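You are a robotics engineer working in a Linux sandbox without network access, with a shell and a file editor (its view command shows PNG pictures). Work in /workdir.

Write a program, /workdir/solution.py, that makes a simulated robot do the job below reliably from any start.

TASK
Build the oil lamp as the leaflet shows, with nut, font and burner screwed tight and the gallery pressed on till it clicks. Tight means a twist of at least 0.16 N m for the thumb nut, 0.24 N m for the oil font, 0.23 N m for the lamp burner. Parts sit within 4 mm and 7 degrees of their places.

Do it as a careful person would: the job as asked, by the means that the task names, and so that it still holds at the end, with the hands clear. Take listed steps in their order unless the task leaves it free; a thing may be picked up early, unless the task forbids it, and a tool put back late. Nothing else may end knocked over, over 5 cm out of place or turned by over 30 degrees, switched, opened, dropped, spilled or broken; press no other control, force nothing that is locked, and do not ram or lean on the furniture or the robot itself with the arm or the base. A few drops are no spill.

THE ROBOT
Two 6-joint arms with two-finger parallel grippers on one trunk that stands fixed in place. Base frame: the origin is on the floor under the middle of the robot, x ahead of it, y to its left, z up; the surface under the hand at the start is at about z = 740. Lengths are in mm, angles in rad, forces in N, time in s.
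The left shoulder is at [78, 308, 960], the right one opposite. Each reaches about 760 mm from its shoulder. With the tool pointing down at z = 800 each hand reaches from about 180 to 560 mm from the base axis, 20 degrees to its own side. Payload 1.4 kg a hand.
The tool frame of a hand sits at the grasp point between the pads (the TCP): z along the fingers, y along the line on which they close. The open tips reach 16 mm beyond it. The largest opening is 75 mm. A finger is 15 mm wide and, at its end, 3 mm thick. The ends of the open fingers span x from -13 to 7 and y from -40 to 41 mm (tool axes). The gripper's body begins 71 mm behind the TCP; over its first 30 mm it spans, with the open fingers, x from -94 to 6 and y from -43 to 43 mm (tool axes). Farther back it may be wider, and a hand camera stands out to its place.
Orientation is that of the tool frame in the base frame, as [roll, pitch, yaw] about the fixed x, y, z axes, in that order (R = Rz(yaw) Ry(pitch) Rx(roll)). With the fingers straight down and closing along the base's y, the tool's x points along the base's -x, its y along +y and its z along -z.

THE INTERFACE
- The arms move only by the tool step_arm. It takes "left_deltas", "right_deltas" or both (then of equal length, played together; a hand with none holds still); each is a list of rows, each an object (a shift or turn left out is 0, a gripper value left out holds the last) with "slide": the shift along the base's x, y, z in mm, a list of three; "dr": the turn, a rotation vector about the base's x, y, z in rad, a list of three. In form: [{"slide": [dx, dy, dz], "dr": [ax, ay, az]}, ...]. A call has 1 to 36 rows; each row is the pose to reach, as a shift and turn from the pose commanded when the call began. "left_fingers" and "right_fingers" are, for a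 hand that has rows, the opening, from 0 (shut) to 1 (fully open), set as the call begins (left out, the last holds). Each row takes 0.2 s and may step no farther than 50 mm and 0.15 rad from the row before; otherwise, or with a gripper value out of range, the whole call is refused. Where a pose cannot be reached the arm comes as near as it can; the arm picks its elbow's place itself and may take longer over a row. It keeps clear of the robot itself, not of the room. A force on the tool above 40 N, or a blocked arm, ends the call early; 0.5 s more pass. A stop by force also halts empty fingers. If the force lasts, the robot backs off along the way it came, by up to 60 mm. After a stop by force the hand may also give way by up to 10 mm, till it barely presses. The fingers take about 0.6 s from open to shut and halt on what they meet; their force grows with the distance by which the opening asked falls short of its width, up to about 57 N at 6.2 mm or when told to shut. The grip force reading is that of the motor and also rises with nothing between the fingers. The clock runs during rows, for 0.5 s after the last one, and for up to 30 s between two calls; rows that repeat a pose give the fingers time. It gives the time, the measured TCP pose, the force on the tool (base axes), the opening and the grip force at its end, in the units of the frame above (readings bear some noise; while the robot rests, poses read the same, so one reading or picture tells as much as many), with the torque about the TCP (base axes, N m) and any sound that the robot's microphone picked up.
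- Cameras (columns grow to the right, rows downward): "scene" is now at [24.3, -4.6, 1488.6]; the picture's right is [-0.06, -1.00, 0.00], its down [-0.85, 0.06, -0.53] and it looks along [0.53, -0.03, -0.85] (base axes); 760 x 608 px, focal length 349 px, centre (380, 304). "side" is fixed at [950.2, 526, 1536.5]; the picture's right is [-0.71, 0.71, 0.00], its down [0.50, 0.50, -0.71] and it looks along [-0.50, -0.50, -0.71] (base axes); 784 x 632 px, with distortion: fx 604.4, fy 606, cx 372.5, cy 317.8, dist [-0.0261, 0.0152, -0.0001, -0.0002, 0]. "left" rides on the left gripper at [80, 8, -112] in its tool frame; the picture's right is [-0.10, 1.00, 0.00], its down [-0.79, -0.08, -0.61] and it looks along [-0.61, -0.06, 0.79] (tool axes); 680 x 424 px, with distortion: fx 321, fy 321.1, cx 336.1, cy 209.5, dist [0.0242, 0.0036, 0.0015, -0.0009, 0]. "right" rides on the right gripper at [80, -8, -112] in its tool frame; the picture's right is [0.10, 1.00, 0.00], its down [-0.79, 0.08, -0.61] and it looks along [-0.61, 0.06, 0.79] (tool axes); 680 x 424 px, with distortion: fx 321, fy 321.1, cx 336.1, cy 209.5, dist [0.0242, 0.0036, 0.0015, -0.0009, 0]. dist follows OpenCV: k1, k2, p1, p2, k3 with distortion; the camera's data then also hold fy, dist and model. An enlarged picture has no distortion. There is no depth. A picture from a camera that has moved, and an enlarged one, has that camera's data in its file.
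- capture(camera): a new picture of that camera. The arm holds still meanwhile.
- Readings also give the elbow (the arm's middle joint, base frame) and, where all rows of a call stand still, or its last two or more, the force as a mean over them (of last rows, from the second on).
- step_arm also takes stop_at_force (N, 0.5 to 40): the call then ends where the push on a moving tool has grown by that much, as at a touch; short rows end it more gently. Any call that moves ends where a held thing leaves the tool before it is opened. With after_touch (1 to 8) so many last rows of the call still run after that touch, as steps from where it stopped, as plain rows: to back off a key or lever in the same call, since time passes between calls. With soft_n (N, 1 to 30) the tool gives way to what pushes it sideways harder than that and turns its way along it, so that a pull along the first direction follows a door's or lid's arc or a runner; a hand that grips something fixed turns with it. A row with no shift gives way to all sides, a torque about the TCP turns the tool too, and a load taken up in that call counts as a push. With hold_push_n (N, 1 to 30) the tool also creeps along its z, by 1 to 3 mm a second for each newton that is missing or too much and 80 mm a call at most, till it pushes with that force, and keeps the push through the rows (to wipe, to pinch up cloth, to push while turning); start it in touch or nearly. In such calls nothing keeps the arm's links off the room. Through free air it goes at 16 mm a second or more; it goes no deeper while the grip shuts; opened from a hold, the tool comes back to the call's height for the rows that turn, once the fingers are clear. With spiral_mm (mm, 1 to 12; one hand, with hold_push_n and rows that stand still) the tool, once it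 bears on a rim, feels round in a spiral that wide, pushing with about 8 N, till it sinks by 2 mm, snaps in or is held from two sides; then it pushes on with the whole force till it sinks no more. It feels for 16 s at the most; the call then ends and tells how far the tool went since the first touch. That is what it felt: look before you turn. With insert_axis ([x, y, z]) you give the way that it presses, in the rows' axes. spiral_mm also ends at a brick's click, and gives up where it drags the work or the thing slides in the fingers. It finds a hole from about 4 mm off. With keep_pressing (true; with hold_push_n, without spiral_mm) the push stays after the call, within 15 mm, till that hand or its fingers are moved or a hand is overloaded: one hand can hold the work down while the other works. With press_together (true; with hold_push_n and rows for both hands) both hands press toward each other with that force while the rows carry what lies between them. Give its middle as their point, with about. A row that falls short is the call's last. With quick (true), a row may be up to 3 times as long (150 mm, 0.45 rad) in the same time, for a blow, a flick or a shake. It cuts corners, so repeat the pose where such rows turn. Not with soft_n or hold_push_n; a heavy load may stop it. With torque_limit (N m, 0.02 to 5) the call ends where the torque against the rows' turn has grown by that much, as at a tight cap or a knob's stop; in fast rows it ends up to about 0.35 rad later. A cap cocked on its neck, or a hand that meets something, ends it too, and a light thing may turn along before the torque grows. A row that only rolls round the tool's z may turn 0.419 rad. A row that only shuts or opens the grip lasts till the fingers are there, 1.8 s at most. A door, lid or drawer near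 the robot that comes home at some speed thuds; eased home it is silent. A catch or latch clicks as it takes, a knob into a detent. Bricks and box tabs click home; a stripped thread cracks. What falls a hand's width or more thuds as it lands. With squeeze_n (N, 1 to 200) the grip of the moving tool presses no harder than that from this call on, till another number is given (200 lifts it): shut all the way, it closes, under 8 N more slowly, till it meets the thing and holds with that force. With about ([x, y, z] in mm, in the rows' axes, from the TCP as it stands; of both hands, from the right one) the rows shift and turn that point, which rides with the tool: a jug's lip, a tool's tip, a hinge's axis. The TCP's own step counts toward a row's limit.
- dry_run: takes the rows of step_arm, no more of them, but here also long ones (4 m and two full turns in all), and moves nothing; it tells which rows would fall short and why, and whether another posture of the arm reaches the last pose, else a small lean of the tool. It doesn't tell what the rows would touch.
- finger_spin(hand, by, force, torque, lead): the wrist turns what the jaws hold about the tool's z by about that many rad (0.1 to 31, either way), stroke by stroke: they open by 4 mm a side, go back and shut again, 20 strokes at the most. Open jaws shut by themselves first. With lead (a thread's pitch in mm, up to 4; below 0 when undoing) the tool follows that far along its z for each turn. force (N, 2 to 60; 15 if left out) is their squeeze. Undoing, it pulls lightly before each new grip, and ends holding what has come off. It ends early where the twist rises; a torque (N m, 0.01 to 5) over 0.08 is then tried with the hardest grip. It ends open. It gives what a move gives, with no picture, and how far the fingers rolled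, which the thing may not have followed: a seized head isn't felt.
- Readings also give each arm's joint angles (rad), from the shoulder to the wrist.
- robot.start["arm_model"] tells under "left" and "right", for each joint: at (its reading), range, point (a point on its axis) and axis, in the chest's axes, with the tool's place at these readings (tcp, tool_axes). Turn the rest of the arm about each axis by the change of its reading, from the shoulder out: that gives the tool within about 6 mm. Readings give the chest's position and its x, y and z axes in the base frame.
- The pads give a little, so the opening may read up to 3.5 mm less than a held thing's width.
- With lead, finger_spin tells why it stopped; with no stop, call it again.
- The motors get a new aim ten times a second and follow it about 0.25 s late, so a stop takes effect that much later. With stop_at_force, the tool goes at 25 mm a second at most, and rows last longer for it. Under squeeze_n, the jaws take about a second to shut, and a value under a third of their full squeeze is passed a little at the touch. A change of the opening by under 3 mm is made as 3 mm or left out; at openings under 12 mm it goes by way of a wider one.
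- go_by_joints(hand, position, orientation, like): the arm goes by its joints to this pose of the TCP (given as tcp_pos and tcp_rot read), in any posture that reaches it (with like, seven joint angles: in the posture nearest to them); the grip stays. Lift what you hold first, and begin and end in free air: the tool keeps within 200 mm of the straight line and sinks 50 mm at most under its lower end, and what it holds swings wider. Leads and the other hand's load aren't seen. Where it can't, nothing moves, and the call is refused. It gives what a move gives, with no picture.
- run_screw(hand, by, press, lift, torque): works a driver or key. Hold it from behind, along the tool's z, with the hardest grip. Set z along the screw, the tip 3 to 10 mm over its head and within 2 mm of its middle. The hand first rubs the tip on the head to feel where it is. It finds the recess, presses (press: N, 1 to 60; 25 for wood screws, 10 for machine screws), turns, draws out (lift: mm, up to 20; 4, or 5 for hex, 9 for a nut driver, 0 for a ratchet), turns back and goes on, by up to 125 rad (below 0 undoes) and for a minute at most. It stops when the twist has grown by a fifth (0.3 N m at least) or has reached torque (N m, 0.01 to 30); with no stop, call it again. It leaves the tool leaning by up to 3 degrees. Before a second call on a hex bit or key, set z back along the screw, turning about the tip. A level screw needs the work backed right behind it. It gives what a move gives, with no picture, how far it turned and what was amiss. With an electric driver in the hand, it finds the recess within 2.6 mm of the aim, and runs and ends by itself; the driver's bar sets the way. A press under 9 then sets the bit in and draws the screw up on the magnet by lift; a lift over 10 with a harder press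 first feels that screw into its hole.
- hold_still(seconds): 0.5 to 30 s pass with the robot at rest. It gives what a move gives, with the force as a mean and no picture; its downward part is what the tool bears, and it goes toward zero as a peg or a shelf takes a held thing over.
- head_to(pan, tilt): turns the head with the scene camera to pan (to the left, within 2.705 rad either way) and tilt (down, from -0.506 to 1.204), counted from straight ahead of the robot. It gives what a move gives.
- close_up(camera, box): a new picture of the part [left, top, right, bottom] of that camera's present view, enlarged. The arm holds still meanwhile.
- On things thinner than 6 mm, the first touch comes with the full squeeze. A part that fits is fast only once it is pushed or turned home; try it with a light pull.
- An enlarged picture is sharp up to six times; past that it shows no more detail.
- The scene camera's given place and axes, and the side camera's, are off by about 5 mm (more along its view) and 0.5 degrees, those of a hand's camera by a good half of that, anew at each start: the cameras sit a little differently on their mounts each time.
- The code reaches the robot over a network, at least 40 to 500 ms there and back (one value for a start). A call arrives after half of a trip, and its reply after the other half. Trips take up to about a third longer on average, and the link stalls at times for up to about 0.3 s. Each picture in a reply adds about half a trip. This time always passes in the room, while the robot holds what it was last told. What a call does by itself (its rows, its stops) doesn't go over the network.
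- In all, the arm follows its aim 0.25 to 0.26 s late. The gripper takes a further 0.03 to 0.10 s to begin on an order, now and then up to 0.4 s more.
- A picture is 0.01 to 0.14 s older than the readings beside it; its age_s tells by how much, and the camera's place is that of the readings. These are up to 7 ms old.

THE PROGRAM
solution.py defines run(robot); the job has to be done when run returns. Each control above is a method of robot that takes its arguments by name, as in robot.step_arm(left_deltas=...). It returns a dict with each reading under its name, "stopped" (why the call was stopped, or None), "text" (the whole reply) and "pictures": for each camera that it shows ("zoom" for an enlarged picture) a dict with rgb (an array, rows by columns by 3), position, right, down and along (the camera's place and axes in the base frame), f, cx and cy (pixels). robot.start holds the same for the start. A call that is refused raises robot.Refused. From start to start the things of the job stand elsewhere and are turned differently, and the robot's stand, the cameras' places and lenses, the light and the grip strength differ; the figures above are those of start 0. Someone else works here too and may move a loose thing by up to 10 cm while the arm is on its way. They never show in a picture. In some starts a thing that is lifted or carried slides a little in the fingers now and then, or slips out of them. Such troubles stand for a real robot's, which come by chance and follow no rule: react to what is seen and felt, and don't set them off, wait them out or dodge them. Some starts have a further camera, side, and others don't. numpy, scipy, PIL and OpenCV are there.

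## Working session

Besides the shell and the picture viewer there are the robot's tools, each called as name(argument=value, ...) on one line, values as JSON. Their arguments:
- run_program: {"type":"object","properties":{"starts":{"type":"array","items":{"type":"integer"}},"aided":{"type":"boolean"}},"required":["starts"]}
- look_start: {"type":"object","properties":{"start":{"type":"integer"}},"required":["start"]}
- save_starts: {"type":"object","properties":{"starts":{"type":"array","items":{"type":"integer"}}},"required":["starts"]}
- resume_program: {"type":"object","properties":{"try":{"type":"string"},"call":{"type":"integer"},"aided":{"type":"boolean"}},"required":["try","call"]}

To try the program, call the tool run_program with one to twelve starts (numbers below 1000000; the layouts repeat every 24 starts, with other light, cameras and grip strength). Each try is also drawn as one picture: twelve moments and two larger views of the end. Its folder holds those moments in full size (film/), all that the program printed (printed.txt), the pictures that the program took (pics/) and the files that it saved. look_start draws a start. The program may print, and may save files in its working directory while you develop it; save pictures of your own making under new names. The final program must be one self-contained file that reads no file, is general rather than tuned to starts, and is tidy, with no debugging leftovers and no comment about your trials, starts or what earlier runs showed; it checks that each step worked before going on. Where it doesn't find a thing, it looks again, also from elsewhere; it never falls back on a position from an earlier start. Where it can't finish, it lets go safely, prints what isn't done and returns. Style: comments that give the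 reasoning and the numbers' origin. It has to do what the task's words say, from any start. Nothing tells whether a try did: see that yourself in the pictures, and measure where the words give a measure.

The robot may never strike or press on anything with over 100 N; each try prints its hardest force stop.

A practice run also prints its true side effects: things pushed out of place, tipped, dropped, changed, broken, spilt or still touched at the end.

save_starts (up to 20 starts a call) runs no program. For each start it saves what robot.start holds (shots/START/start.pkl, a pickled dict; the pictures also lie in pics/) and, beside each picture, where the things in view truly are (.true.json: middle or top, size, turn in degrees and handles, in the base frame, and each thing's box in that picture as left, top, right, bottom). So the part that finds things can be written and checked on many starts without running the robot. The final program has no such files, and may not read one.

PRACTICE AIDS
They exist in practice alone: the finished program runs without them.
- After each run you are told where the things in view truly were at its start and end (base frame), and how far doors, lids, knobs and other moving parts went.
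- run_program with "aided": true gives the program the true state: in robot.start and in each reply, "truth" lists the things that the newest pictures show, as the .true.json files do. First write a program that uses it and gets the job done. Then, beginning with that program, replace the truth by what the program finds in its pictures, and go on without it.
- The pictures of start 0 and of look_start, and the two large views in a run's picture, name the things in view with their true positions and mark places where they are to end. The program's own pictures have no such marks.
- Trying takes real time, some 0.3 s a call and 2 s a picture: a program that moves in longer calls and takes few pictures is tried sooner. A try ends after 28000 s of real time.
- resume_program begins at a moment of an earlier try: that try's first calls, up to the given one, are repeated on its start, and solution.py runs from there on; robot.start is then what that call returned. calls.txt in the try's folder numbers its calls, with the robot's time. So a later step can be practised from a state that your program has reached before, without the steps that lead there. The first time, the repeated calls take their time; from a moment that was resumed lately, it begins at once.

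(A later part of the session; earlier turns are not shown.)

run_program(starts=[1032,1033,1034,1035,1036,1037,1038,1039,1040,1041,1042,1043], aided=true)

```text
start 1032: the program ran to its end; ended at 4869 s after 3406 calls; force stops 3, the hardest at 40 N; side effects: none; picture: runs/031_start1032/film.png
truly, at the start (base frame, mm): lamp base middle [593.0, 67.0, 824.0], turned -72.0 degrees; foot dome middle [484.0, 388.0, 750.0], turned -5.0 degrees; black ring middle [368.0, 57.0, 747.0], turned 159.0 degrees; lamp stem middle [673.0, 360.0, 759.0], turned -79.0 degrees; brass ring middle [289.0, 294.0, 746.0], turned 173.0 degrees; glass bead middle [266.0, 27.0, 752.0], turned 69.0 degrees; brass cup middle [349.0, -230.0, 747.0], turned -121.0 degrees; shade holder middle [561.0, -246.0, 753.0], turned 46.0 degrees; round wick middle [516.0, 305.0, 752.0], turned -45.0 degrees; flame spreader middle [684.0, -103.0, 754.0], turned 172.0 degrees; glass chimney middle [302.0, 386.0, 796.0], turned -102.0 degrees; lamp shade middle [613.0, 248.0, 778.0], turned 103.0 degrees; shade crown middle [320.0, -426.0, 749.0], turned 124.0 degrees; thumb nut middle [378.0, 348.0, 746.0], turned 137.0 degrees; oil font middle [415.0, 194.0, 776.0], turned -20.0 degrees; lamp burner middle [420.0, -327.0, 760.0], turned -121.0 degrees
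truly, at the end (base frame, mm): lamp base middle [387.0, 10.0, 824.0], turned -98.0 degrees; foot dome middle [387.0, 9.0, 770.0], turned -71.0 degrees; black ring middle [387.0, 9.0, 787.0], turned 17.0 degrees; lamp stem middle [387.0, 9.0, 813.0], turned 118.0 degrees; brass ring middle [387.0, 9.0, 838.0], turned -137.0 degrees; glass bead middle [386.0, 9.0, 856.0], turned -53.0 degrees; brass cup middle [387.0, 10.0, 875.0], turned 67.0 degrees; shade holder middle [561.0, -246.0, 753.0], turned 46.0 degrees; round wick middle [516.0, 305.0, 752.0], turned -45.0 degrees; flame spreader middle [684.0, -103.0, 754.0], turned 172.0 degrees; glass chimney middle [302.0, 386.0, 796.0], turned -102.0 degrees; lamp shade middle [613.0, 248.0, 778.0], turned 103.0 degrees; shade crown middle [320.0, -426.0, 749.0], turned 124.0 degrees; thumb nut middle [387.0, 10.0, 889.0], turned 81.0 degrees; oil font middle [416.0, 194.0, 776.0], turned -17.0 degrees; lamp burner middle [420.0, -327.0, 760.0], turned -121.0 degrees
134 Trouble: FORCED drop of black ring at [ 31.8 144.7  99.6]. @ add/put_on/bring_near/travel/sweep
336 Trouble: FORCED drop of cup at [   7.8 -109.9   80. ]. @ add/put_on/travel/sweep
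413 Trouble: FORCED drop of nut at [ 24.1   6.1 199.7]. @ add/put_on/travel/sweep
540 Trouble: the right arm stopped: stopped in row 3 (right hand): the force on the tool passed its limit at 40 N (the readings are from after the stop); the commanded pose is now the measured one. @ add/screw/turn/follow/send
694 Trouble: the left arm stopped: stopped in row 3 (left hand): the force on the tool passed its limit at 40 N (the readings are from after the stop); the commanded pose is now the measured one. @ add/screw/turn/follow/send
1383 Trouble: the nut does not get tight. @ add/screw
1793 Trouble: the left arm stopped: stopped in row 3 (left hand): the force on the tool passed its limit at 40 N (the readings are from after the stop); the commanded pose is now the measured one. @ add/screw/turn/follow/send
2471 Trouble: the nut does not get tight. @ add/screw
3159 Trouble: the nut does not get tight. @ add/screw
3402 Trouble: the right arm stopped: it was out of reach. @ add/screw/follow/send
Not done: nut, font, holder, burner, wick, gallery, spreader, chimney, shade, crown.
calls 3406 t 4868.4 MB 417

start 1033: the program ran to its end; ended at 1080 s after 855 calls; force stops 0; side effects: none; picture: runs/031_start1033/film.png
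truly, at the start (base frame, mm): lamp base middle [466.0, 24.0, 824.0], turned -92.0 degrees; foot dome middle [392.0, 341.0, 750.0], turned 164.0 degrees; black ring middle [274.0, -213.0, 747.0], turned 14.0 degrees; lamp stem middle [487.0, 357.0, 759.0], turned -67.0 degrees; brass ring middle [270.0, 334.0, 746.0], turned 10.0 degrees; glass bead middle [410.0, -399.0, 752.0], turned -46.0 degrees; brass cup middle [358.0, -161.0, 747.0], turned -140.0 degrees; shade holder middle [579.0, -234.0, 753.0], turned -86.0 degrees; round wick middle [440.0, 231.0, 752.0], turned -9.0 degrees; flame spreader middle [610.0, 42.0, 754.0], turned -176.0 degrees; glass chimney middle [299.0, 63.0, 796.0], turned -67.0 degrees; lamp shade middle [694.0, 222.0, 778.0], turned 77.0 degrees; shade crown middle [451.0, -103.0, 749.0], turned -128.0 degrees; thumb nut middle [671.0, 398.0, 746.0], turned 7.0 degrees; oil font middle [440.0, 158.0, 776.0], turned 14.0 degrees; lamp burner middle [397.0, -304.0, 760.0], turned 132.0 degrees
truly, at the end (base frame, mm): lamp base middle [417.0, 9.0, 824.0], turned -101.0 degrees; foot dome middle [417.0, 10.0, 770.0], turned 118.0 degrees; black ring middle [417.0, 9.0, 787.0], turned 40.0 degrees; lamp stem middle [417.0, 9.0, 813.0], turned -113.0 degrees; brass ring middle [417.0, 10.0, 838.0], turned -28.0 degrees; glass bead middle [417.0, 10.0, 856.0], turned 1.0 degrees; brass cup middle [417.0, 9.0, 875.0], turned -129.0 degrees; shade holder middle [579.0, -234.0, 753.0], turned -86.0 degrees; round wick middle [440.0, 231.0, 752.0], turned -9.0 degrees; flame spreader middle [610.0, 42.0, 754.0], turned -176.0 degrees; glass chimney middle [299.0, 63.0, 796.0], turned -67.0 degrees; lamp shade middle [694.0, 222.0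, 778.0], turned 77.0 degrees; shade crown middle [491.0, -352.0, 749.0], turned -161.0 degrees; thumb nut middle [417.0, 9.0, 889.0], turned -63.0 degrees; oil font middle [760.0, 96.0, 776.0], turned -107.0 degrees; lamp burner middle [396.0, -302.0, 760.0], turned 132.0 degrees
243 Trouble: the right arm stopped: stopped in row 5 (right hand): the held thing left the tool; the commanded pose is now the measured one. @ add/put_on/bring_near/travel/sweep/follow/send
321 Trouble: the right arm stopped: stopped in row 7 (right hand): the held thing left the tool; the commanded pose is now the measured one. @ add/put_on/bring_near/travel/sweep/follow/send
739 Trouble: FORCED drop of font at [  8.3 -39.6 212.4]. @ add/put_on/travel/sweep
773 Trouble: the left arm stopped: stopped in row 5 (left hand): the held thing left the tool; the commanded pose is now the measured one. @ add/fetch/lift/glide/follow/send
795 Trouble: the font is not where it should be. @ add/fetch/take/pick/check
814 Trouble: no hand can get at the font. @ add/fetch/take/move_aside/fetch/take
827 Trouble: no hand can get at the font. @ add/fetch/take/move_aside/fetch/take
836 Trouble: no hand can get at the font. @ add/fetch/take/move_aside/fetch/take
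845 Trouble: no hand can get at the font. @ add/fetch/take/move_aside/fetch/take
854 Trouble: no hand can get at the font. @ add/fetch/take/move_aside/fetch/take
Not done: font, holder, burner, wick, gallery, spreader, chimney, shade, crown.
calls 855 t 1068.0 MB 422

start 1034: the program ran to its end; ended at 2796 s after 1792 calls; force stops 0; side effects: none; picture: runs/031_start1034/film.png
truly, at the start (base frame, mm): lamp base middle [545.0, 199.0, 824.0], turned 173.0 degrees; foot dome middle [391.0, 219.0, 750.0], turned -89.0 degrees; black ring middle [603.0, -79.0, 747.0], turned -171.0 degrees; lamp stem middle [372.0, 373.0, 759.0], turned 97.0 degrees; brass ring middle [495.0, 502.0, 746.0], turned -54.0 degrees; glass bead middle [355.0, -74.0, 752.0], turned 172.0 degrees; brass cup middle [414.0, -2.0, 747.0], turned -96.0 degrees; shade holder middle [621.0, -240.0, 753.0], turned 95.0 degrees; round wick middle [352.0, 438.0, 752.0], turned -118.0 degrees; flame spreader middle [535.0, 56.0, 754.0], turned -48.0 degrees; glass chimney middle [678.0, 100.0, 796.0], turned 108.0 degrees; lamp shade middle [617.0, 408.0, 778.0], turned 18.0 degrees; shade crown middle [306.0, -226.0, 749.0], turned -66.0 degrees; thumb nut middle [436.0, 467.0, 746.0], turned 0.0 degrees; oil font middle [376.0, 94.0, 776.0], turned 124.0 degrees; lamp burner middle [484.0, -53.0, 760.0], turned -86.0 degrees
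truly, at the end (base frame, mm): lamp base middle [375.0, 4.0, 824.0], turned 147.0 degrees; foot dome middle [375.0, 4.0, 770.0], turned -120.0 degrees; black ring middle [375.0, 4.0, 787.0], turned 120.0 degrees; lamp stem middle [375.0, 5.0, 813.0], turned 41.0 degrees; brass ring middle [376.0, 4.0, 838.0], turned -120.0 degrees; glass bead middle [376.0, 4.0, 856.0], turned -113.0 degrees; brass cup middle [375.0, 4.0, 875.0], turned -118.0 degrees; shade holder middle [375.0, 3.0, 959.0], turned 138.0 degrees; round wick middle [375.0, 4.0, 986.0], turned 147.0 degrees; flame spreader middle [375.0, 4.0, 999.0], turned -55.0 degrees; glass chimney middle [376.0, 4.0, 1038.0], turned 86.0 degrees; lamp shade middle [833.0, 354.0, 784.0], turned 88.0 degrees; shade crown middle [306.0, -226.0, 749.0], turned -66.0 degrees; thumb nut middle [375.0, 4.0, 889.0], turned -86.0 degrees; oil font middle [375.0, 4.0, 932.0], turned 104.0 degrees; lamp burner middle [376.0, -1.0, 979.0], turned -81.0 degrees
227 Trouble: FORCED drop of black ring at [ 65.4 -88.4 143.9]. @ add/put_on/travel/sweep
396 Trouble: FORCED drop of bead at [ 11.   -4.4 184.7]. @ add/put_on/travel/sweep
606 Trouble: FORCED drop of cup at [118.5  57.3  59.6]. @ add/put_on/travel/sweep
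1375 Trouble: FORCED drop of wick at [249.9 146.2  38.7]. @ add/put_on/bring_near/travel/sweep
1509 Trouble: FORCED drop of spreader at [188.   85.2  35.5]. @ add/put_on/bring_near/travel/sweep
1714 Trouble: FORCED drop of shade at [ 78.  -52.4 408.7]. @ add/put_on/travel/sweep
1733 Trouble: no hand can get at the shade. @ add/fetch/take/move_aside/fetch/take
1746 Trouble: no hand can get at the shade. @ add/fetch/take/move_aside/fetch/take
1755 Trouble: no hand can get at the shade. @ add/fetch/take/move_aside/fetch/take
1764 Trouble: no hand can get at the shade. @ add/fetch/take/move_aside/fetch/take
1773 Trouble: no hand can get at the shade. @ add/fetch/take/move_aside/fetch/take
1782 Trouble: no hand can get at the shade. @ add/fetch/take/move_aside/fetch/take
1791 Trouble: no hand can get at the shade. @ add/fetch/take/move_aside/fetch/take
Not done: shade, crown.
calls 1792 t 2774.3 MB 421

start 1035: the program ran to its end; ended at 1938 s after 1475 calls; force stops 0; side effects: none; picture: runs/031_start1035/film.png
truly, at the start (base frame, mm): lamp base middle [411.0, 117.0, 824.0], turned 169.0 degrees; foot dome middle [341.0, 260.0, 750.0], turned -63.0 degrees; black ring middle [608.0, 201.0, 747.0], turned 127.0 degrees; lamp stem middle [423.0, 603.0, 759.0], turned -115.0 degrees; brass ring middle [540.0, 461.0, 746.0], turned -4.0 degrees; glass bead middle [551.0, 312.0, 752.0], turned 67.0 degrees; brass cup middle [636.0, 126.0, 747.0], turned -166.0 degrees; shade holder middle [583.0, -171.0, 753.0], turned 9.0 degrees; round wick middle [395.0, 500.0, 752.0], turned 124.0 degrees; flame spreader middle [538.0, -20.0, 754.0], turned -175.0 degrees; glass chimney middle [515.0, 399.0, 796.0], turned -82.0 degrees; lamp shade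 middle [673.0, 452.0, 778.0], turned 25.0 degrees; shade crown middle [418.0, -243.0, 749.0], turned 105.0 degrees; thumb nut middle [444.0, 234.0, 746.0], turned 95.0 degrees; oil font middle [685.0, 289.0, 776.0], turned -148.0 degrees; lamp burner middle [415.0, -39.0, 760.0], turned -50.0 degrees
truly, at the end (base frame, mm): lamp base middle [373.0, 27.0, 824.0], turned 146.0 degrees; foot dome middle [373.0, 27.0, 770.0], turned -81.0 degrees; black ring middle [373.0, 27.0, 787.0], turned 99.0 degrees; lamp stem middle [374.0, 28.0, 813.0], turned 157.0 degrees; brass ring middle [372.0, 27.0, 838.0], turned -74.0 degrees; glass bead middle [373.0, 28.0, 856.0], turned 19.0 degrees; brass cup middle [373.0, 28.0, 875.0], turned -12.0 degrees; shade holder middle [373.0, 28.0, 959.0], turned 172.0 degrees; round wick middle [372.0, 27.0, 986.0], turned 3.0 degrees; flame spreader middle [581.0, 6.0, 754.0], turned -51.0 degrees; glass chimney middle [513.0, 407.0, 796.0], turned -84.0 degrees; lamp shade middle [673.0, 452.0, 778.0], turned 25.0 degrees; shade crown middle [418.0, -243.0, 749.0], turned 105.0 degrees; thumb nut middle [373.0, 27.0, 889.0], turned -11.0 degrees; oil font middle [373.0, 27.0, 932.0], turned 166.0 degrees; lamp burner middle [374.0, 22.0, 979.0], turned -73.0 degrees
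309 Trouble: FORCED drop of cup at [  9.6 -12.  199.5]. @ add/put_on/travel/sweep
839 Trouble: FORCED drop of holder at [ 11.4  -5.  373.7]. @ add/put_on/travel/sweep
1251 Trouble: FORCED drop of wick at [134.6  69.3  40. ]. @ add/put_on/bring_near/travel/sweep
1383 Trouble: FORCED drop of spreader at [ 154.4 -244.2   85.1]. @ add/put_on/travel/sweep
1415 Trouble: no hand can get at the spreader. @ add/fetch/take/move_aside/fetch/take
1429 Trouble: no hand can get at the spreader. @ add/fetch/take/move_aside/fetch/take
1438 Trouble: no hand can get at the spreader. @ add/fetch/take/move_aside/fetch/take
1447 Trouble: no hand can get at the spreader. @ add/fetch/take/move_aside/fetch/take
1456 Trouble: no hand can get at the spreader. @ add/fetch/take/move_aside/fetch/take
1465 Trouble: no hand can get at the spreader. @ add/fetch/take/move_aside/fetch/take
1474 Trouble: no hand can get at the spreader. @ add/fetch/take/move_aside/fetch/take
Not done: spreader, chimney, shade, crown.
calls 1475 t 1917.1 MB 417

start 1036: the program ran to its end; ended at 2003 s after 1483 calls; force stops 0; side effects: none; picture: runs/031_start1036/film.png
truly, at the start (base frame, mm): lamp base middle [541.0, 112.0, 824.0], turned -172.0 degrees; foot dome middle [381.0, 343.0, 750.0], turned -178.0 degrees; black ring middle [614.0, -63.0, 747.0], turned 58.0 degrees; lamp stem middle [362.0, 510.0, 759.0], turned -30.0 degrees; brass ring middle [280.0, 77.0, 746.0], turned 40.0 degrees; glass bead middle [480.0, 252.0, 752.0], turned -21.0 degrees; brass cup middle [290.0, 203.0, 747.0], turned 29.0 degrees; shade holder middle [589.0, -193.0, 753.0], turned -83.0 degrees; round wick middle [437.0, 395.0, 752.0], turned 3.0 degrees; flame spreader middle [693.0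, 117.0, 754.0], turned 129.0 degrees; glass chimney middle [521.0, 379.0, 796.0], turned -130.0 degrees; lamp shade middle [670.0, 494.0, 778.0], turned 92.0 degrees; shade crown middle [317.0, -280.0, 749.0], turned 56.0 degrees; thumb nut middle [367.0, 169.0, 746.0], turned 55.0 degrees; oil font middle [568.0, 254.0, 776.0], turned 106.0 degrees; lamp burner middle [372.0, 70.0, 760.0], turned 6.0 degrees
truly, at the end (base frame, mm): lamp base middle [386.0, -1.0, 824.0], turned 163.0 degrees; foot dome middle [385.0, -1.0, 770.0], turned 131.0 degrees; black ring middle [386.0, -1.0, 787.0], turned 82.0 degrees; lamp stem middle [386.0, -1.0, 813.0], turned -107.0 degrees; brass ring middle [385.0, -1.0, 838.0], turned -35.0 degrees; glass bead middle [385.0, -1.0, 856.0], turned -52.0 degrees; brass cup middle [386.0, -1.0, 875.0], turned 2.0 degrees; shade holder middle [386.0, 0.0, 959.0], turned -59.0 degrees; round wick middle [385.0, -1.0, 986.0], turned -48.0 degrees; flame spreader middle [386.0, -1.0, 999.0], turned 94.0 degrees; glass chimney middle [386.0, -2.0, 1038.0], turned 157.0 degrees; lamp shade middle [386.0, -2.0, 1002.0], turned 25.0 degrees; shade crown middle [386.0, -3.0, 1043.0], turned 93.0 degrees; thumb nut middle [386.0, -1.0, 889.0], turned 6.0 degrees; oil font middle [386.0, -1.0, 932.0], turned 66.0 degrees; lamp burner middle [391.0, -1.0, 979.0], turned -4.0 degrees
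218 Trouble: the brass ring is not where it should be. @ add/fetch/take/pick/check
253 Trouble: FORCED drop of brass ring at [-30.5  42.7 156. ]. @ add/put_on/travel/sweep
370 Trouble: FORCED drop of cup at [-131.3  141.1   22.3]. @ add/put_on/bring_near/travel/sweep
1294 Trouble: FORCED drop of chimney at [-22.9 336.4  28. ]. @ add/put_on/bring_near/travel/sweep
1417 Trouble: FORCED drop of crown at [  24.7 -245.2   26.3]. @ add/put_on/bring_near/travel/sweep
The lamp is built.
calls 1483 t 2002.8 MB 420

start 1037: the program ran to its end; ended at 2105 s after 1528 calls; force stops 0; side effects: none; picture: runs/031_start1037/film.png
truly, at the start (base frame, mm): lamp base middle [394.0, 198.0, 824.0], turned 125.0 degrees; foot dome middle [289.0, 373.0, 750.0], turned -148.0 degrees; black ring middle [277.0, 23.0, 747.0], turned -145.0 degrees; lamp stem middle [251.0, 228.0, 759.0], turned -100.0 degrees; brass ring middle [388.0, 394.0, 746.0], turned 110.0 degrees; glass bead middle [353.0, 22.0, 752.0], turned -118.0 degrees; brass cup middle [243.0, -72.0, 747.0], turned -126.0 degrees; shade holder middle [547.0, -111.0, 753.0], turned 175.0 degrees; round wick middle [336.0, 577.0, 752.0], turned 78.0 degrees; flame spreader middle [449.0, -140.0, 754.0], turned -104.0 degrees; glass chimney middle [267.0, 479.0, 796.0], turned 179.0 degrees; lamp shade middle [652.0, 465.0, 778.0], turned -114.0 degrees; shade crown middle [421.0, -62.0, 749.0], turned -96.0 degrees; thumb nut middle [356.0, 508.0, 746.0], turned -43.0 degrees; oil font middle [587.0, 188.0, 776.0], turned -54.0 degrees; lamp burner middle [334.0, -48.0, 760.0], turned -179.0 degrees
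truly, at the end (base frame, mm): lamp base middle [323.0, 54.0, 824.0], turned 90.0 degrees; foot dome middle [323.0, 54.0, 770.0], turned 104.0 degrees; black ring middle [322.0, 53.0, 787.0], turned -153.0 degrees; lamp stem middle [323.0, 53.0, 813.0], turned -123.0 degrees; brass ring middle [322.0, 54.0, 838.0], turned 54.0 degrees; glass bead middle [323.0, 53.0, 856.0], turned -119.0 degrees; brass cup middle [323.0, 54.0, 875.0], turned -94.0 degrees; shade holder middle [324.0, 54.0, 959.0], turned -132.0 degrees; round wick middle [322.0, 53.0, 986.0], turned -5.0 degrees; flame spreader middle [322.0, 54.0, 999.0], turned -70.0 degrees; glass chimney middle [324.0, 53.0, 1038.0], turned 87.0 degrees; lamp shade middle [323.0, 53.0, 1002.0], turned -172.0 degrees; shade crown middle [324.0, 53.0, 1043.0], turned -41.0 degrees; thumb nut middle [323.0, 54.0, 889.0], turned -143.0 degrees; oil font middle [323.0, 54.0, 932.0], turned -88.0 degrees; lamp burner middle [320.0, 58.0, 979.0], turned 120.0 degrees
158 Trouble: the dome and the lamp are not where they should be. @ add/put_on/look_twice
908 Trouble: FORCED drop of holder at [  3.9   5.6 388.1]. @ add/put_on/travel/sweep
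1018 Trouble: FORCED drop of burner at [ 93.3 135.   36.6]. @ add/put_on/bring_near/travel/sweep
1459 Trouble: FORCED drop of crown at [ 75.3 -66.7 344.6]. @ add/put_on/travel/sweep
The lamp is built.
calls 1528 t 2104.6 MB 424

start 1038: the program ran to its end; ended at 2349 s after 1587 calls; force stops 0; side effects: none; picture: runs/031_start1038/film.png
truly, at the start (base frame, mm): lamp base middle [480.0, 140.0, 824.0], turned -90.0 degrees; foot dome middle [304.0, 341.0, 750.0], turned 59.0 degrees; black ring middle [339.0, -140.0, 747.0], turned 19.0 degrees; lamp stem middle [443.0, 444.0, 759.0], turned -33.0 degrees; brass ring middle [380.0, 265.0, 746.0], turned 159.0 degrees; glass bead middle [320.0, -22.0, 752.0], turned 5.0 degrees; brass cup middle [344.0, 78.0, 747.0], turned -165.0 degrees; shade holder middle [567.0, -172.0, 753.0], turned 147.0 degrees; round wick middle [640.0, 275.0, 752.0], turned -177.0 degrees; flame spreader middle [583.0, 335.0, 754.0], turned 75.0 degrees; glass chimney middle [309.0, 194.0, 796.0], turned 85.0 degrees; lamp shade middle [575.0, 491.0, 778.0], turned -128.0 degrees; shade crown middle [370.0, -227.0, 749.0], turned -3.0 degrees; thumb nut middle [320.0, 430.0, 746.0], turned -133.0 degrees; oil font middle [483.0, 338.0, 776.0], turned -84.0 degrees; lamp burner middle [619.0, 170.0, 760.0], turned 174.0 degrees
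truly, at the end (base frame, mm): lamp base middle [352.0, 34.0, 824.0], turned -117.0 degrees; foot dome middle [352.0, 34.0, 770.0], turned -28.0 degrees; black ring middle [351.0, 34.0, 787.0], turned -41.0 degrees; lamp stem middle [352.0, 34.0, 813.0], turned -94.0 degrees; brass ring middle [352.0, 33.0, 838.0], turned 120.0 degrees; glass bead middle [352.0, 34.0, 856.0], turned 24.0 degrees; brass cup middle [352.0, 33.0, 875.0], turned -164.0 degrees; shade holder middle [352.0, 34.0, 959.0], turned 97.0 degrees; round wick middle [351.0, 33.0, 986.0], turned 132.0 degrees; flame spreader middle [351.0, 33.0, 999.0], turned 51.0 degrees; glass chimney middle [351.0, 34.0, 1038.0], turned 88.0 degrees; lamp shade middle [352.0, 34.0, 1002.0], turned 146.0 degrees; shade crown middle [353.0, 34.0, 1043.0], turned 29.0 degrees; thumb nut middle [352.0, 34.0, 889.0], turned 136.0 degrees; oil font middle [352.0, 34.0, 932.0], turned -133.0 degrees; lamp burner middle [348.0, 38.0, 979.0], turned 130.0 degrees
179 Trouble: FORCED drop of black ring at [-16.6 -12.7 206.9]. @ add/put_on/travel/sweep
860 Trouble: FORCED drop of holder at [ -62.2 -185.    28.9]. @ add/put_on/bring_near/travel/sweep
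1120 Trouble: FORCED drop of wick at [ 246.4 -134.    67.7]. @ add/put_on/bring_near/travel/sweep
1257 Trouble: FORCED drop of spreader at [147.8 -38.2  64.8]. @ add/put_on/bring_near/travel/sweep
1327 Trouble: FORCED drop of chimney at [134.2  63.3  86.8]. @ add/put_on/travel/sweep
1446 Trouble: FORCED drop of shade at [173.5 -20.4  65.9]. @ add/put_on/travel/sweep
1526 Trouble: FORCED drop of crown at [-152.   -92.    92.5]. @ add/put_on/bring_near/travel/sweep
The lamp is built.
calls 1587 t 2348.2 MB 417

start 1039: the program ran to its end; ended at 2404 s after 1722 calls; force stops 0; side effects: none; picture: runs/031_start1039/film.png
truly, at the start (base frame, mm): lamp base middle [628.0, 58.0, 824.0], turned -86.0 degrees; foot dome middle [635.0, 221.0, 750.0], turned 174.0 degrees; black ring middle [416.0, -121.0, 747.0], turned -45.0 degrees; lamp stem middle [584.0, 348.0, 759.0], turned 24.0 degrees; brass ring middle [490.0, 59.0, 746.0], turned -69.0 degrees; glass bead middle [345.0, -6.0, 752.0], turned 110.0 degrees; brass cup middle [444.0, -257.0, 747.0], turned 71.0 degrees; shade holder middle [596.0, -303.0, 753.0], turned 107.0 degrees; round wick middle [501.0, 149.0, 752.0], turned 10.0 degrees; flame spreader middle [548.0, -48.0, 754.0], turned -74.0 degrees; glass chimney middle [450.0, 202.0, 796.0], turned -89.0 degrees; lamp shade middle [716.0, 370.0, 778.0], turned -4.0 degrees; shade crown middle [347.0, -342.0, 749.0], turned 1.0 degrees; thumb nut middle [391.0, 321.0, 746.0], turned 153.0 degrees; oil font middle [335.0, 82.0, 776.0], turned 92.0 degrees; lamp burner middle [484.0, -48.0, 760.0], turned 87.0 degrees
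truly, at the end (base frame, mm): lamp base middle [384.0, 16.0, 824.0], turned -117.0 degrees; foot dome middle [384.0, 15.0, 770.0], turned 146.0 degrees; black ring middle [385.0, 15.0, 787.0], turned -35.0 degrees; lamp stem middle [385.0, 16.0, 813.0], turned -17.0 degrees; brass ring middle [384.0, 15.0, 838.0], turned -55.0 degrees; glass bead middle [384.0, 15.0, 856.0], turned 113.0 degrees; brass cup middle [384.0, 15.0, 875.0], turned 112.0 degrees; shade holder middle [384.0, 15.0, 959.0], turned 142.0 degrees; round wick middle [384.0, 16.0, 986.0], turned -158.0 degrees; flame spreader middle [384.0, 15.0, 999.0], turned -58.0 degrees; glass chimney middle [385.0, 15.0, 1038.0], turned -118.0 degrees; lamp shade middle [386.0, 16.0, 1002.0], turned -64.0 degrees; shade crown middle [385.0, 16.0, 1043.0], turned -45.0 degrees; oil font middle [384.0, 16.0, 932.0], turned 87.0 degrees; lamp burner middle [384.0, 21.0, 979.0], turned 95.0 degrees; chimney gallery middle [384.0, 16.0, 985.0], turned -143.0 degrees
1075 Trouble: the spreader is no longer where it was. @ add/put_on/check
1128 Trouble: FORCED drop of wick at [ 87.1 140.2 145.6]. @ add/put_on/bring_near/travel/sweep
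1307 Trouble: the wick does not go on. @ add/put_on
1395 Trouble: FORCED drop of gallery at [-18.9 -56.7 309. ]. @ add/put_on/travel/sweep
1585 Trouble: FORCED drop of shade at [ 43.3 197.2  32.2]. @ add/put_on/bring_near/travel/sweep
1658 Trouble: FORCED drop of crown at [ 127.  -313.7   27. ]. @ add/put_on/bring_near/travel/sweep
The lamp is built.
calls 1722 t 2403.9 MB 421

start 1040: the program ran to its end; ended at 552 s after 443 calls; force stops 0; side effects: none; picture: runs/031_start1040/film.png
truly, at the start (base frame, mm): lamp base middle [426.0, 9.0, 824.0], turned -6.0 degrees; foot dome middle [630.0, 107.0, 750.0], turned 84.0 degrees; black ring middle [319.0, -160.0, 747.0], turned -172.0 degrees; lamp stem middle [475.0, 401.0, 759.0], turned 83.0 degrees; brass ring middle [274.0, -69.0, 746.0], turned -176.0 degrees; glass bead middle [326.0, -446.0, 752.0], turned -32.0 degrees; brass cup middle [549.0, -20.0, 747.0], turned 180.0 degrees; shade holder middle [598.0, -326.0, 753.0], turned -139.0 degrees; round wick middle [310.0, 319.0, 752.0], turned 125.0 degrees; flame spreader middle [627.0, -77.0, 754.0], turned 47.0 degrees; glass chimney middle [308.0, 59.0, 796.0], turned -40.0 degrees; lamp shade middle [691.0, 288.0, 778.0], turned 44.0 degrees; shade crown middle [453.0, -174.0, 749.0], turned -166.0 degrees; thumb nut middle [344.0, 138.0, 746.0], turned -148.0 degrees; oil font middle [484.0, 177.0, 776.0], turned -52.0 degrees; lamp burner middle [638.0, -15.0, 760.0], turned 70.0 degrees
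truly, at the end (base frame, mm): lamp base middle [426.0, 9.0, 824.0], turned -6.0 degrees; foot dome middle [427.0, 9.0, 770.0], turned 39.0 degrees; black ring middle [426.0, 9.0, 787.0], turned -113.0 degrees; lamp stem middle [426.0, 9.0, 813.0], turned 32.0 degrees; brass ring middle [426.0, 10.0, 838.0], turned -148.0 degrees; glass bead middle [426.0, 9.0, 856.0], turned 6.0 degrees; brass cup middle [549.0, -20.0, 747.0], turned 180.0 degrees; shade holder middle [598.0, -326.0, 753.0], turned -139.0 degrees; round wick middle [310.0, 319.0, 752.0], turned 125.0 degrees; flame spreader middle [627.0, -77.0, 754.0], turned 47.0 degrees; glass chimney middle [308.0, 59.0, 796.0], turned -40.0 degrees; lamp shade middle [691.0, 288.0, 778.0], turned 44.0 degrees; shade crown middle [453.0, -174.0, 749.0], turned -166.0 degrees; thumb nut middle [344.0, 138.0, 746.0], turned -148.0 degrees; oil font middle [484.0, 177.0, 776.0], turned -52.0 degrees; lamp burner middle [638.0, -15.0, 760.0], turned 70.0 degrees
106 Trouble: the black ring is not to be seen in the fingers. @ add/fetch/check_hold
108 Trouble: the left arm stopped: stopped in row 1 (left hand): the held thing left the tool; the commanded pose is now the measured one. @ free_hands/lift/glide/follow/send
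270 Trouble: FORCED drop of bead at [-60.6  29.2 178.8]. @ add/put_on/travel/sweep
334 Trouble: the bead does not sit right. @ add
358 Trouble: the fingers did not close on the bead. @ add/fetch/take/pick/grasp
374 Trouble: the bead is not where it should be. @ add/fetch/take/pick/check
390 Trouble: the bead is not where it should be. @ add/fetch/take/pick/check
406 Trouble: the bead is not where it should be. @ add/fetch/take/pick/check
422 Trouble: the bead is not where it should be. @ add/fetch/take/pick/check
438 Trouble: the bead is not where it should be. @ add/fetch/take/pick/check
Not done: bead, cup, nut, font, holder, burner, wick, gallery, spreader, chimney, shade, crown.
calls 443 t 552.3 MB 419

start 1041: the program ran to its end; ended at 3454 s after 2028 calls; force stops 0; side effects: none; picture: runs/031_start1041/film.png
truly, at the start (base frame, mm): lamp base middle [710.0, 98.0, 824.0], turned -104.0 degrees; foot dome middle [574.0, 147.0, 750.0], turned 167.0 degrees; black ring middle [641.0, -197.0, 747.0], turned 46.0 degrees; lamp stem middle [504.0, 143.0, 759.0], turned 83.0 degrees; brass ring middle [442.0, 160.0, 746.0], turned -77.0 degrees; glass bead middle [475.0, -94.0, 752.0], turned 150.0 degrees; brass cup middle [396.0, -183.0, 747.0], turned 82.0 degrees; shade holder middle [648.0, -346.0, 753.0], turned -109.0 degrees; round wick middle [480.0, 239.0, 752.0], turned 63.0 degrees; flame spreader middle [527.0, 57.0, 754.0], turned -63.0 degrees; glass chimney middle [425.0, 474.0, 796.0], turned 111.0 degrees; lamp shade middle [659.0, 324.0, 778.0], turned 4.0 degrees; shade crown middle [738.0, -183.0, 749.0], turned 42.0 degrees; thumb nut middle [644.0, 445.0, 746.0], turned -172.0 degrees; oil font middle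 [524.0, 357.0, 776.0], turned 57.0 degrees; lamp burner middle [396.0, 53.0, 760.0], turned -141.0 degrees
truly, at the end (base frame, mm): lamp base middle [420.0, 42.0, 824.0], turned -123.0 degrees; foot dome middle [419.0, 42.0, 770.0], turned 157.0 degrees; black ring middle [419.0, 42.0, 787.0], turned 79.0 degrees; lamp stem middle [420.0, 42.0, 813.0], turned 72.0 degrees; brass ring middle [420.0, 42.0, 838.0], turned -91.0 degrees; glass bead middle [419.0, 43.0, 856.0], turned 170.0 degrees; brass cup middle [420.0, 43.0, 875.0], turned 79.0 degrees; shade holder middle [420.0, 42.0, 959.0], turned 157.0 degrees; round wick middle [420.0, 43.0, 986.0], turned -9.0 degrees; flame spreader middle [535.0, -256.0, 754.0], turned -68.0 degrees; glass chimney middle [425.0, 474.0, 796.0], turned 111.0 degrees; lamp shade middle [659.0, 324.0, 778.0], turned 4.0 degrees; shade crown middle [738.0, -183.0, 749.0], turned 42.0 degrees; thumb nut middle [420.0, 42.0, 889.0], turned 117.0 degrees; oil font middle [420.0, 42.0, 932.0], turned 13.0 degrees; lamp burner middle [417.0, 37.0, 979.0], turned -117.0 degrees
119 Trouble: the spreader is not where it should be. @ site_base/move_aside/fetch/take/pick/check
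1053 Trouble: FORCED drop of burner at [-174.3 -151.6   32.7]. @ add/put_on/bring_near/travel/sweep
1345 Trouble: FORCED drop of gallery at [  9.2   0.4 406.6]. @ add/put_on/travel/sweep
1438 Trouble: the gallery is not to be found. @ add/fetch/take
1531 Trouble: the gallery is not to be found. @ add/fetch/take
1637 Trouble: the gallery is not to be found. @ add/fetch/take
1729 Trouble: the gallery is not to be found. @ add/fetch/take
1835 Trouble: the gallery is not to be found. @ add/fetch/take
1927 Trouble: the gallery is not to be found. @ add/fetch/take
2023 Trouble: the gallery is not to be found. @ add/fetch/take
Not done: gallery, spreader, chimney, shade, crown.
calls 2028 t 3453.5 MB 422

start 1042: the program ran to its end; ended at 1007 s after 721 calls; force stops 0; side effects: none; picture: runs/031_start1042/film.png
truly, at the start (base frame, mm): lamp base middle [372.0, 123.0, 824.0], turned 169.0 degrees; foot dome middle [327.0, 287.0, 750.0], turned 42.0 degrees; black ring middle [587.0, -6.0, 747.0], turned -71.0 degrees; lamp stem middle [245.0, 316.0, 759.0], turned 120.0 degrees; brass ring middle [325.0, 423.0, 746.0], turned -174.0 degrees; glass bead middle [263.0, -265.0, 752.0], turned -112.0 degrees; brass cup middle [526.0, 86.0, 747.0], turned -123.0 degrees; shade holder middle [530.0, -188.0, 753.0], turned -31.0 degrees; round wick middle [428.0, 399.0, 752.0], turned 57.0 degrees; flame spreader middle [437.0, 235.0, 754.0], turned -13.0 degrees; glass chimney middle [557.0, 228.0, 796.0], turned 73.0 degrees; lamp shade middle [621.0, 353.0, 778.0], turned -89.0 degrees; shade crown middle [342.0, -88.0, 749.0], turned 89.0 degrees; thumb nut middle [520.0, 459.0, 746.0], turned -53.0 degrees; oil font middle [495.0,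 326.0, 776.0], turned -175.0 degrees; lamp burner middle [422.0, -320.0, 760.0], turned -105.0 degrees
truly, at the end (base frame, mm): lamp base middle [358.0, 60.0, 824.0], turned 157.0 degrees; foot dome middle [358.0, 60.0, 770.0], turned 32.0 degrees; black ring middle [358.0, 61.0, 787.0], turned -55.0 degrees; lamp stem middle [358.0, 61.0, 813.0], turned 75.0 degrees; brass ring middle [358.0, 60.0, 838.0], turned 105.0 degrees; glass bead middle [358.0, 60.0, 856.0], turned -72.0 degrees; brass cup middle [358.0, 60.0, 875.0], turned -137.0 degrees; shade holder middle [576.0, -358.0, 753.0], turned -67.0 degrees; round wick middle [428.0, 399.0, 752.0], turned 57.0 degrees; flame spreader middle [437.0, 235.0, 754.0], turned -13.0 degrees; glass chimney middle [557.0, 228.0, 796.0], turned 73.0 degrees; lamp shade middle [621.0, 353.0, 778.0], turned -89.0 degrees; shade crown middle [342.0, -88.0, 749.0], turned 89.0 degrees; thumb nut middle [358.0, 60.0, 889.0], turned -143.0 degrees; oil font middle [637.0, -146.0, 771.0], turned -56.0 degrees; lamp burner middle [422.0, -320.0, 760.0], turned -105.0 degrees
265 Trouble: FORCED drop of bead at [-210.3  -39.6   38.1]. @ add/put_on/bring_near/travel/sweep
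637 Trouble: FORCED drop of font at [ -1.5  -5.5 215.4]. @ add/put_on/travel/sweep
662 Trouble: no hand can get at the font. @ add/fetch/take/move_aside/fetch/take
675 Trouble: no hand can get at the font. @ add/fetch/take/move_aside/fetch/take
684 Trouble: no hand can get at the font. @ add/fetch/take/move_aside/fetch/take
693 Trouble: no hand can get at the font. @ add/fetch/take/move_aside/fetch/take
702 Trouble: no hand can get at the font. @ add/fetch/take/move_aside/fetch/take
711 Trouble: no hand can get at the font. @ add/fetch/take/move_aside/fetch/take
720 Trouble: no hand can get at the font. @ add/fetch/take/move_aside/fetch/take
Not done: font, holder, burner, wick, gallery, spreader, chimney, shade, crown.
calls 721 t 980.1 MB 423

start 1043: the program ran to its end; ended at 1293 s after 776 calls; force stops 0; side effects: none; picture: runs/031_start1043/film.png
truly, at the start (base frame, mm): lamp base middle [478.0, 40.0, 824.0], turned -90.0 degrees; foot dome middle [297.0, 212.0, 750.0], turned 155.0 degrees; black ring middle [385.0, -180.0, 747.0], turned 107.0 degrees; lamp stem middle [314.0, 322.0, 759.0], turned -78.0 degrees; brass ring middle [461.0, 300.0, 746.0], turned -129.0 degrees; glass bead middle [305.0, -126.0, 752.0], turned 94.0 degrees; brass cup middle [386.0, 208.0, 747.0], turned 22.0 degrees; shade holder middle [567.0, -358.0, 753.0], turned 130.0 degrees; round wick middle [551.0, 144.0, 752.0], turned 168.0 degrees; flame spreader middle [247.0, -48.0, 754.0], turned -145.0 degrees; glass chimney middle [372.0, 32.0, 796.0], turned -3.0 degrees; lamp shade middle [569.0, 281.0, 778.0], turned 13.0 degrees; shade crown middle [494.0, -204.0, 749.0], turned -110.0 degrees; thumb nut middle [506.0, 416.0, 746.0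], turned 119.0 degrees; oil font middle [617.0, 26.0, 776.0], turned -49.0 degrees; lamp burner middle [358.0, -38.0, 760.0], turned -175.0 degrees
truly, at the end (base frame, mm): lamp base middle [393.0, 4.0, 824.0], turned -106.0 degrees; foot dome middle [393.0, 4.0, 770.0], turned 147.0 degrees; black ring middle [393.0, 4.0, 787.0], turned 123.0 degrees; lamp stem middle [393.0, 4.0, 813.0], turned -172.0 degrees; brass ring middle [393.0, 3.0, 838.0], turned 172.0 degrees; glass bead middle [393.0, 3.0, 856.0], turned 112.0 degrees; brass cup middle [393.0, 3.0, 875.0], turned -5.0 degrees; shade holder middle [567.0, -358.0, 753.0], turned 130.0 degrees; round wick middle [551.0, 144.0, 752.0], turned 168.0 degrees; flame spreader middle [247.0, -48.0, 754.0], turned -145.0 degrees; glass chimney middle [458.0, 507.0, 796.0], turned 65.0 degrees; lamp shade middle [569.0, 281.0, 778.0], turned 13.0 degrees; shade crown middle [494.0, -204.0, 749.0], turned -110.0 degrees; thumb nut middle [393.0, 4.0, 889.0], turned 43.0 degrees; oil font middle [649.0, -26.0, 770.0], turned -157.0 degrees; lamp burner middle [395.0, 427.0, 760.0], turned -105.0 degrees
113 Trouble: FORCED drop of dome at [123.5 108.2  29.1]. @ add/put_on/bring_near/travel/sweep
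271 Trouble: FORCED drop of brass ring at [276.   12.1  25.4]. @ add/put_on/bring_near/travel/sweep
698 Trouble: FORCED drop of font at [  59.5 -171.2   44.7]. @ add/put_on/bring_near/travel/sweep
717 Trouble: no hand can get at the font. @ add/fetch/take/move_aside/fetch/take
730 Trouble: no hand can get at the font. @ add/fetch/take/move_aside/fetch/take
739 Trouble: no hand can get at the font. @ add/fetch/take/move_aside/fetch/take
748 Trouble: no hand can get at the font. @ add/fetch/take/move_aside/fetch/take
757 Trouble: no hand can get at the font. @ add/fetch/take/move_aside/fetch/take
766 Trouble: no hand can get at the font. @ add/fetch/take/move_aside/fetch/take
775 Trouble: no hand can get at the font. @ add/fetch/take/move_aside/fetch/take
Not done: font, holder, burner, wick, gallery, spreader, chimney, shade, crown.
calls 776 t 1242.5 MB 423
```

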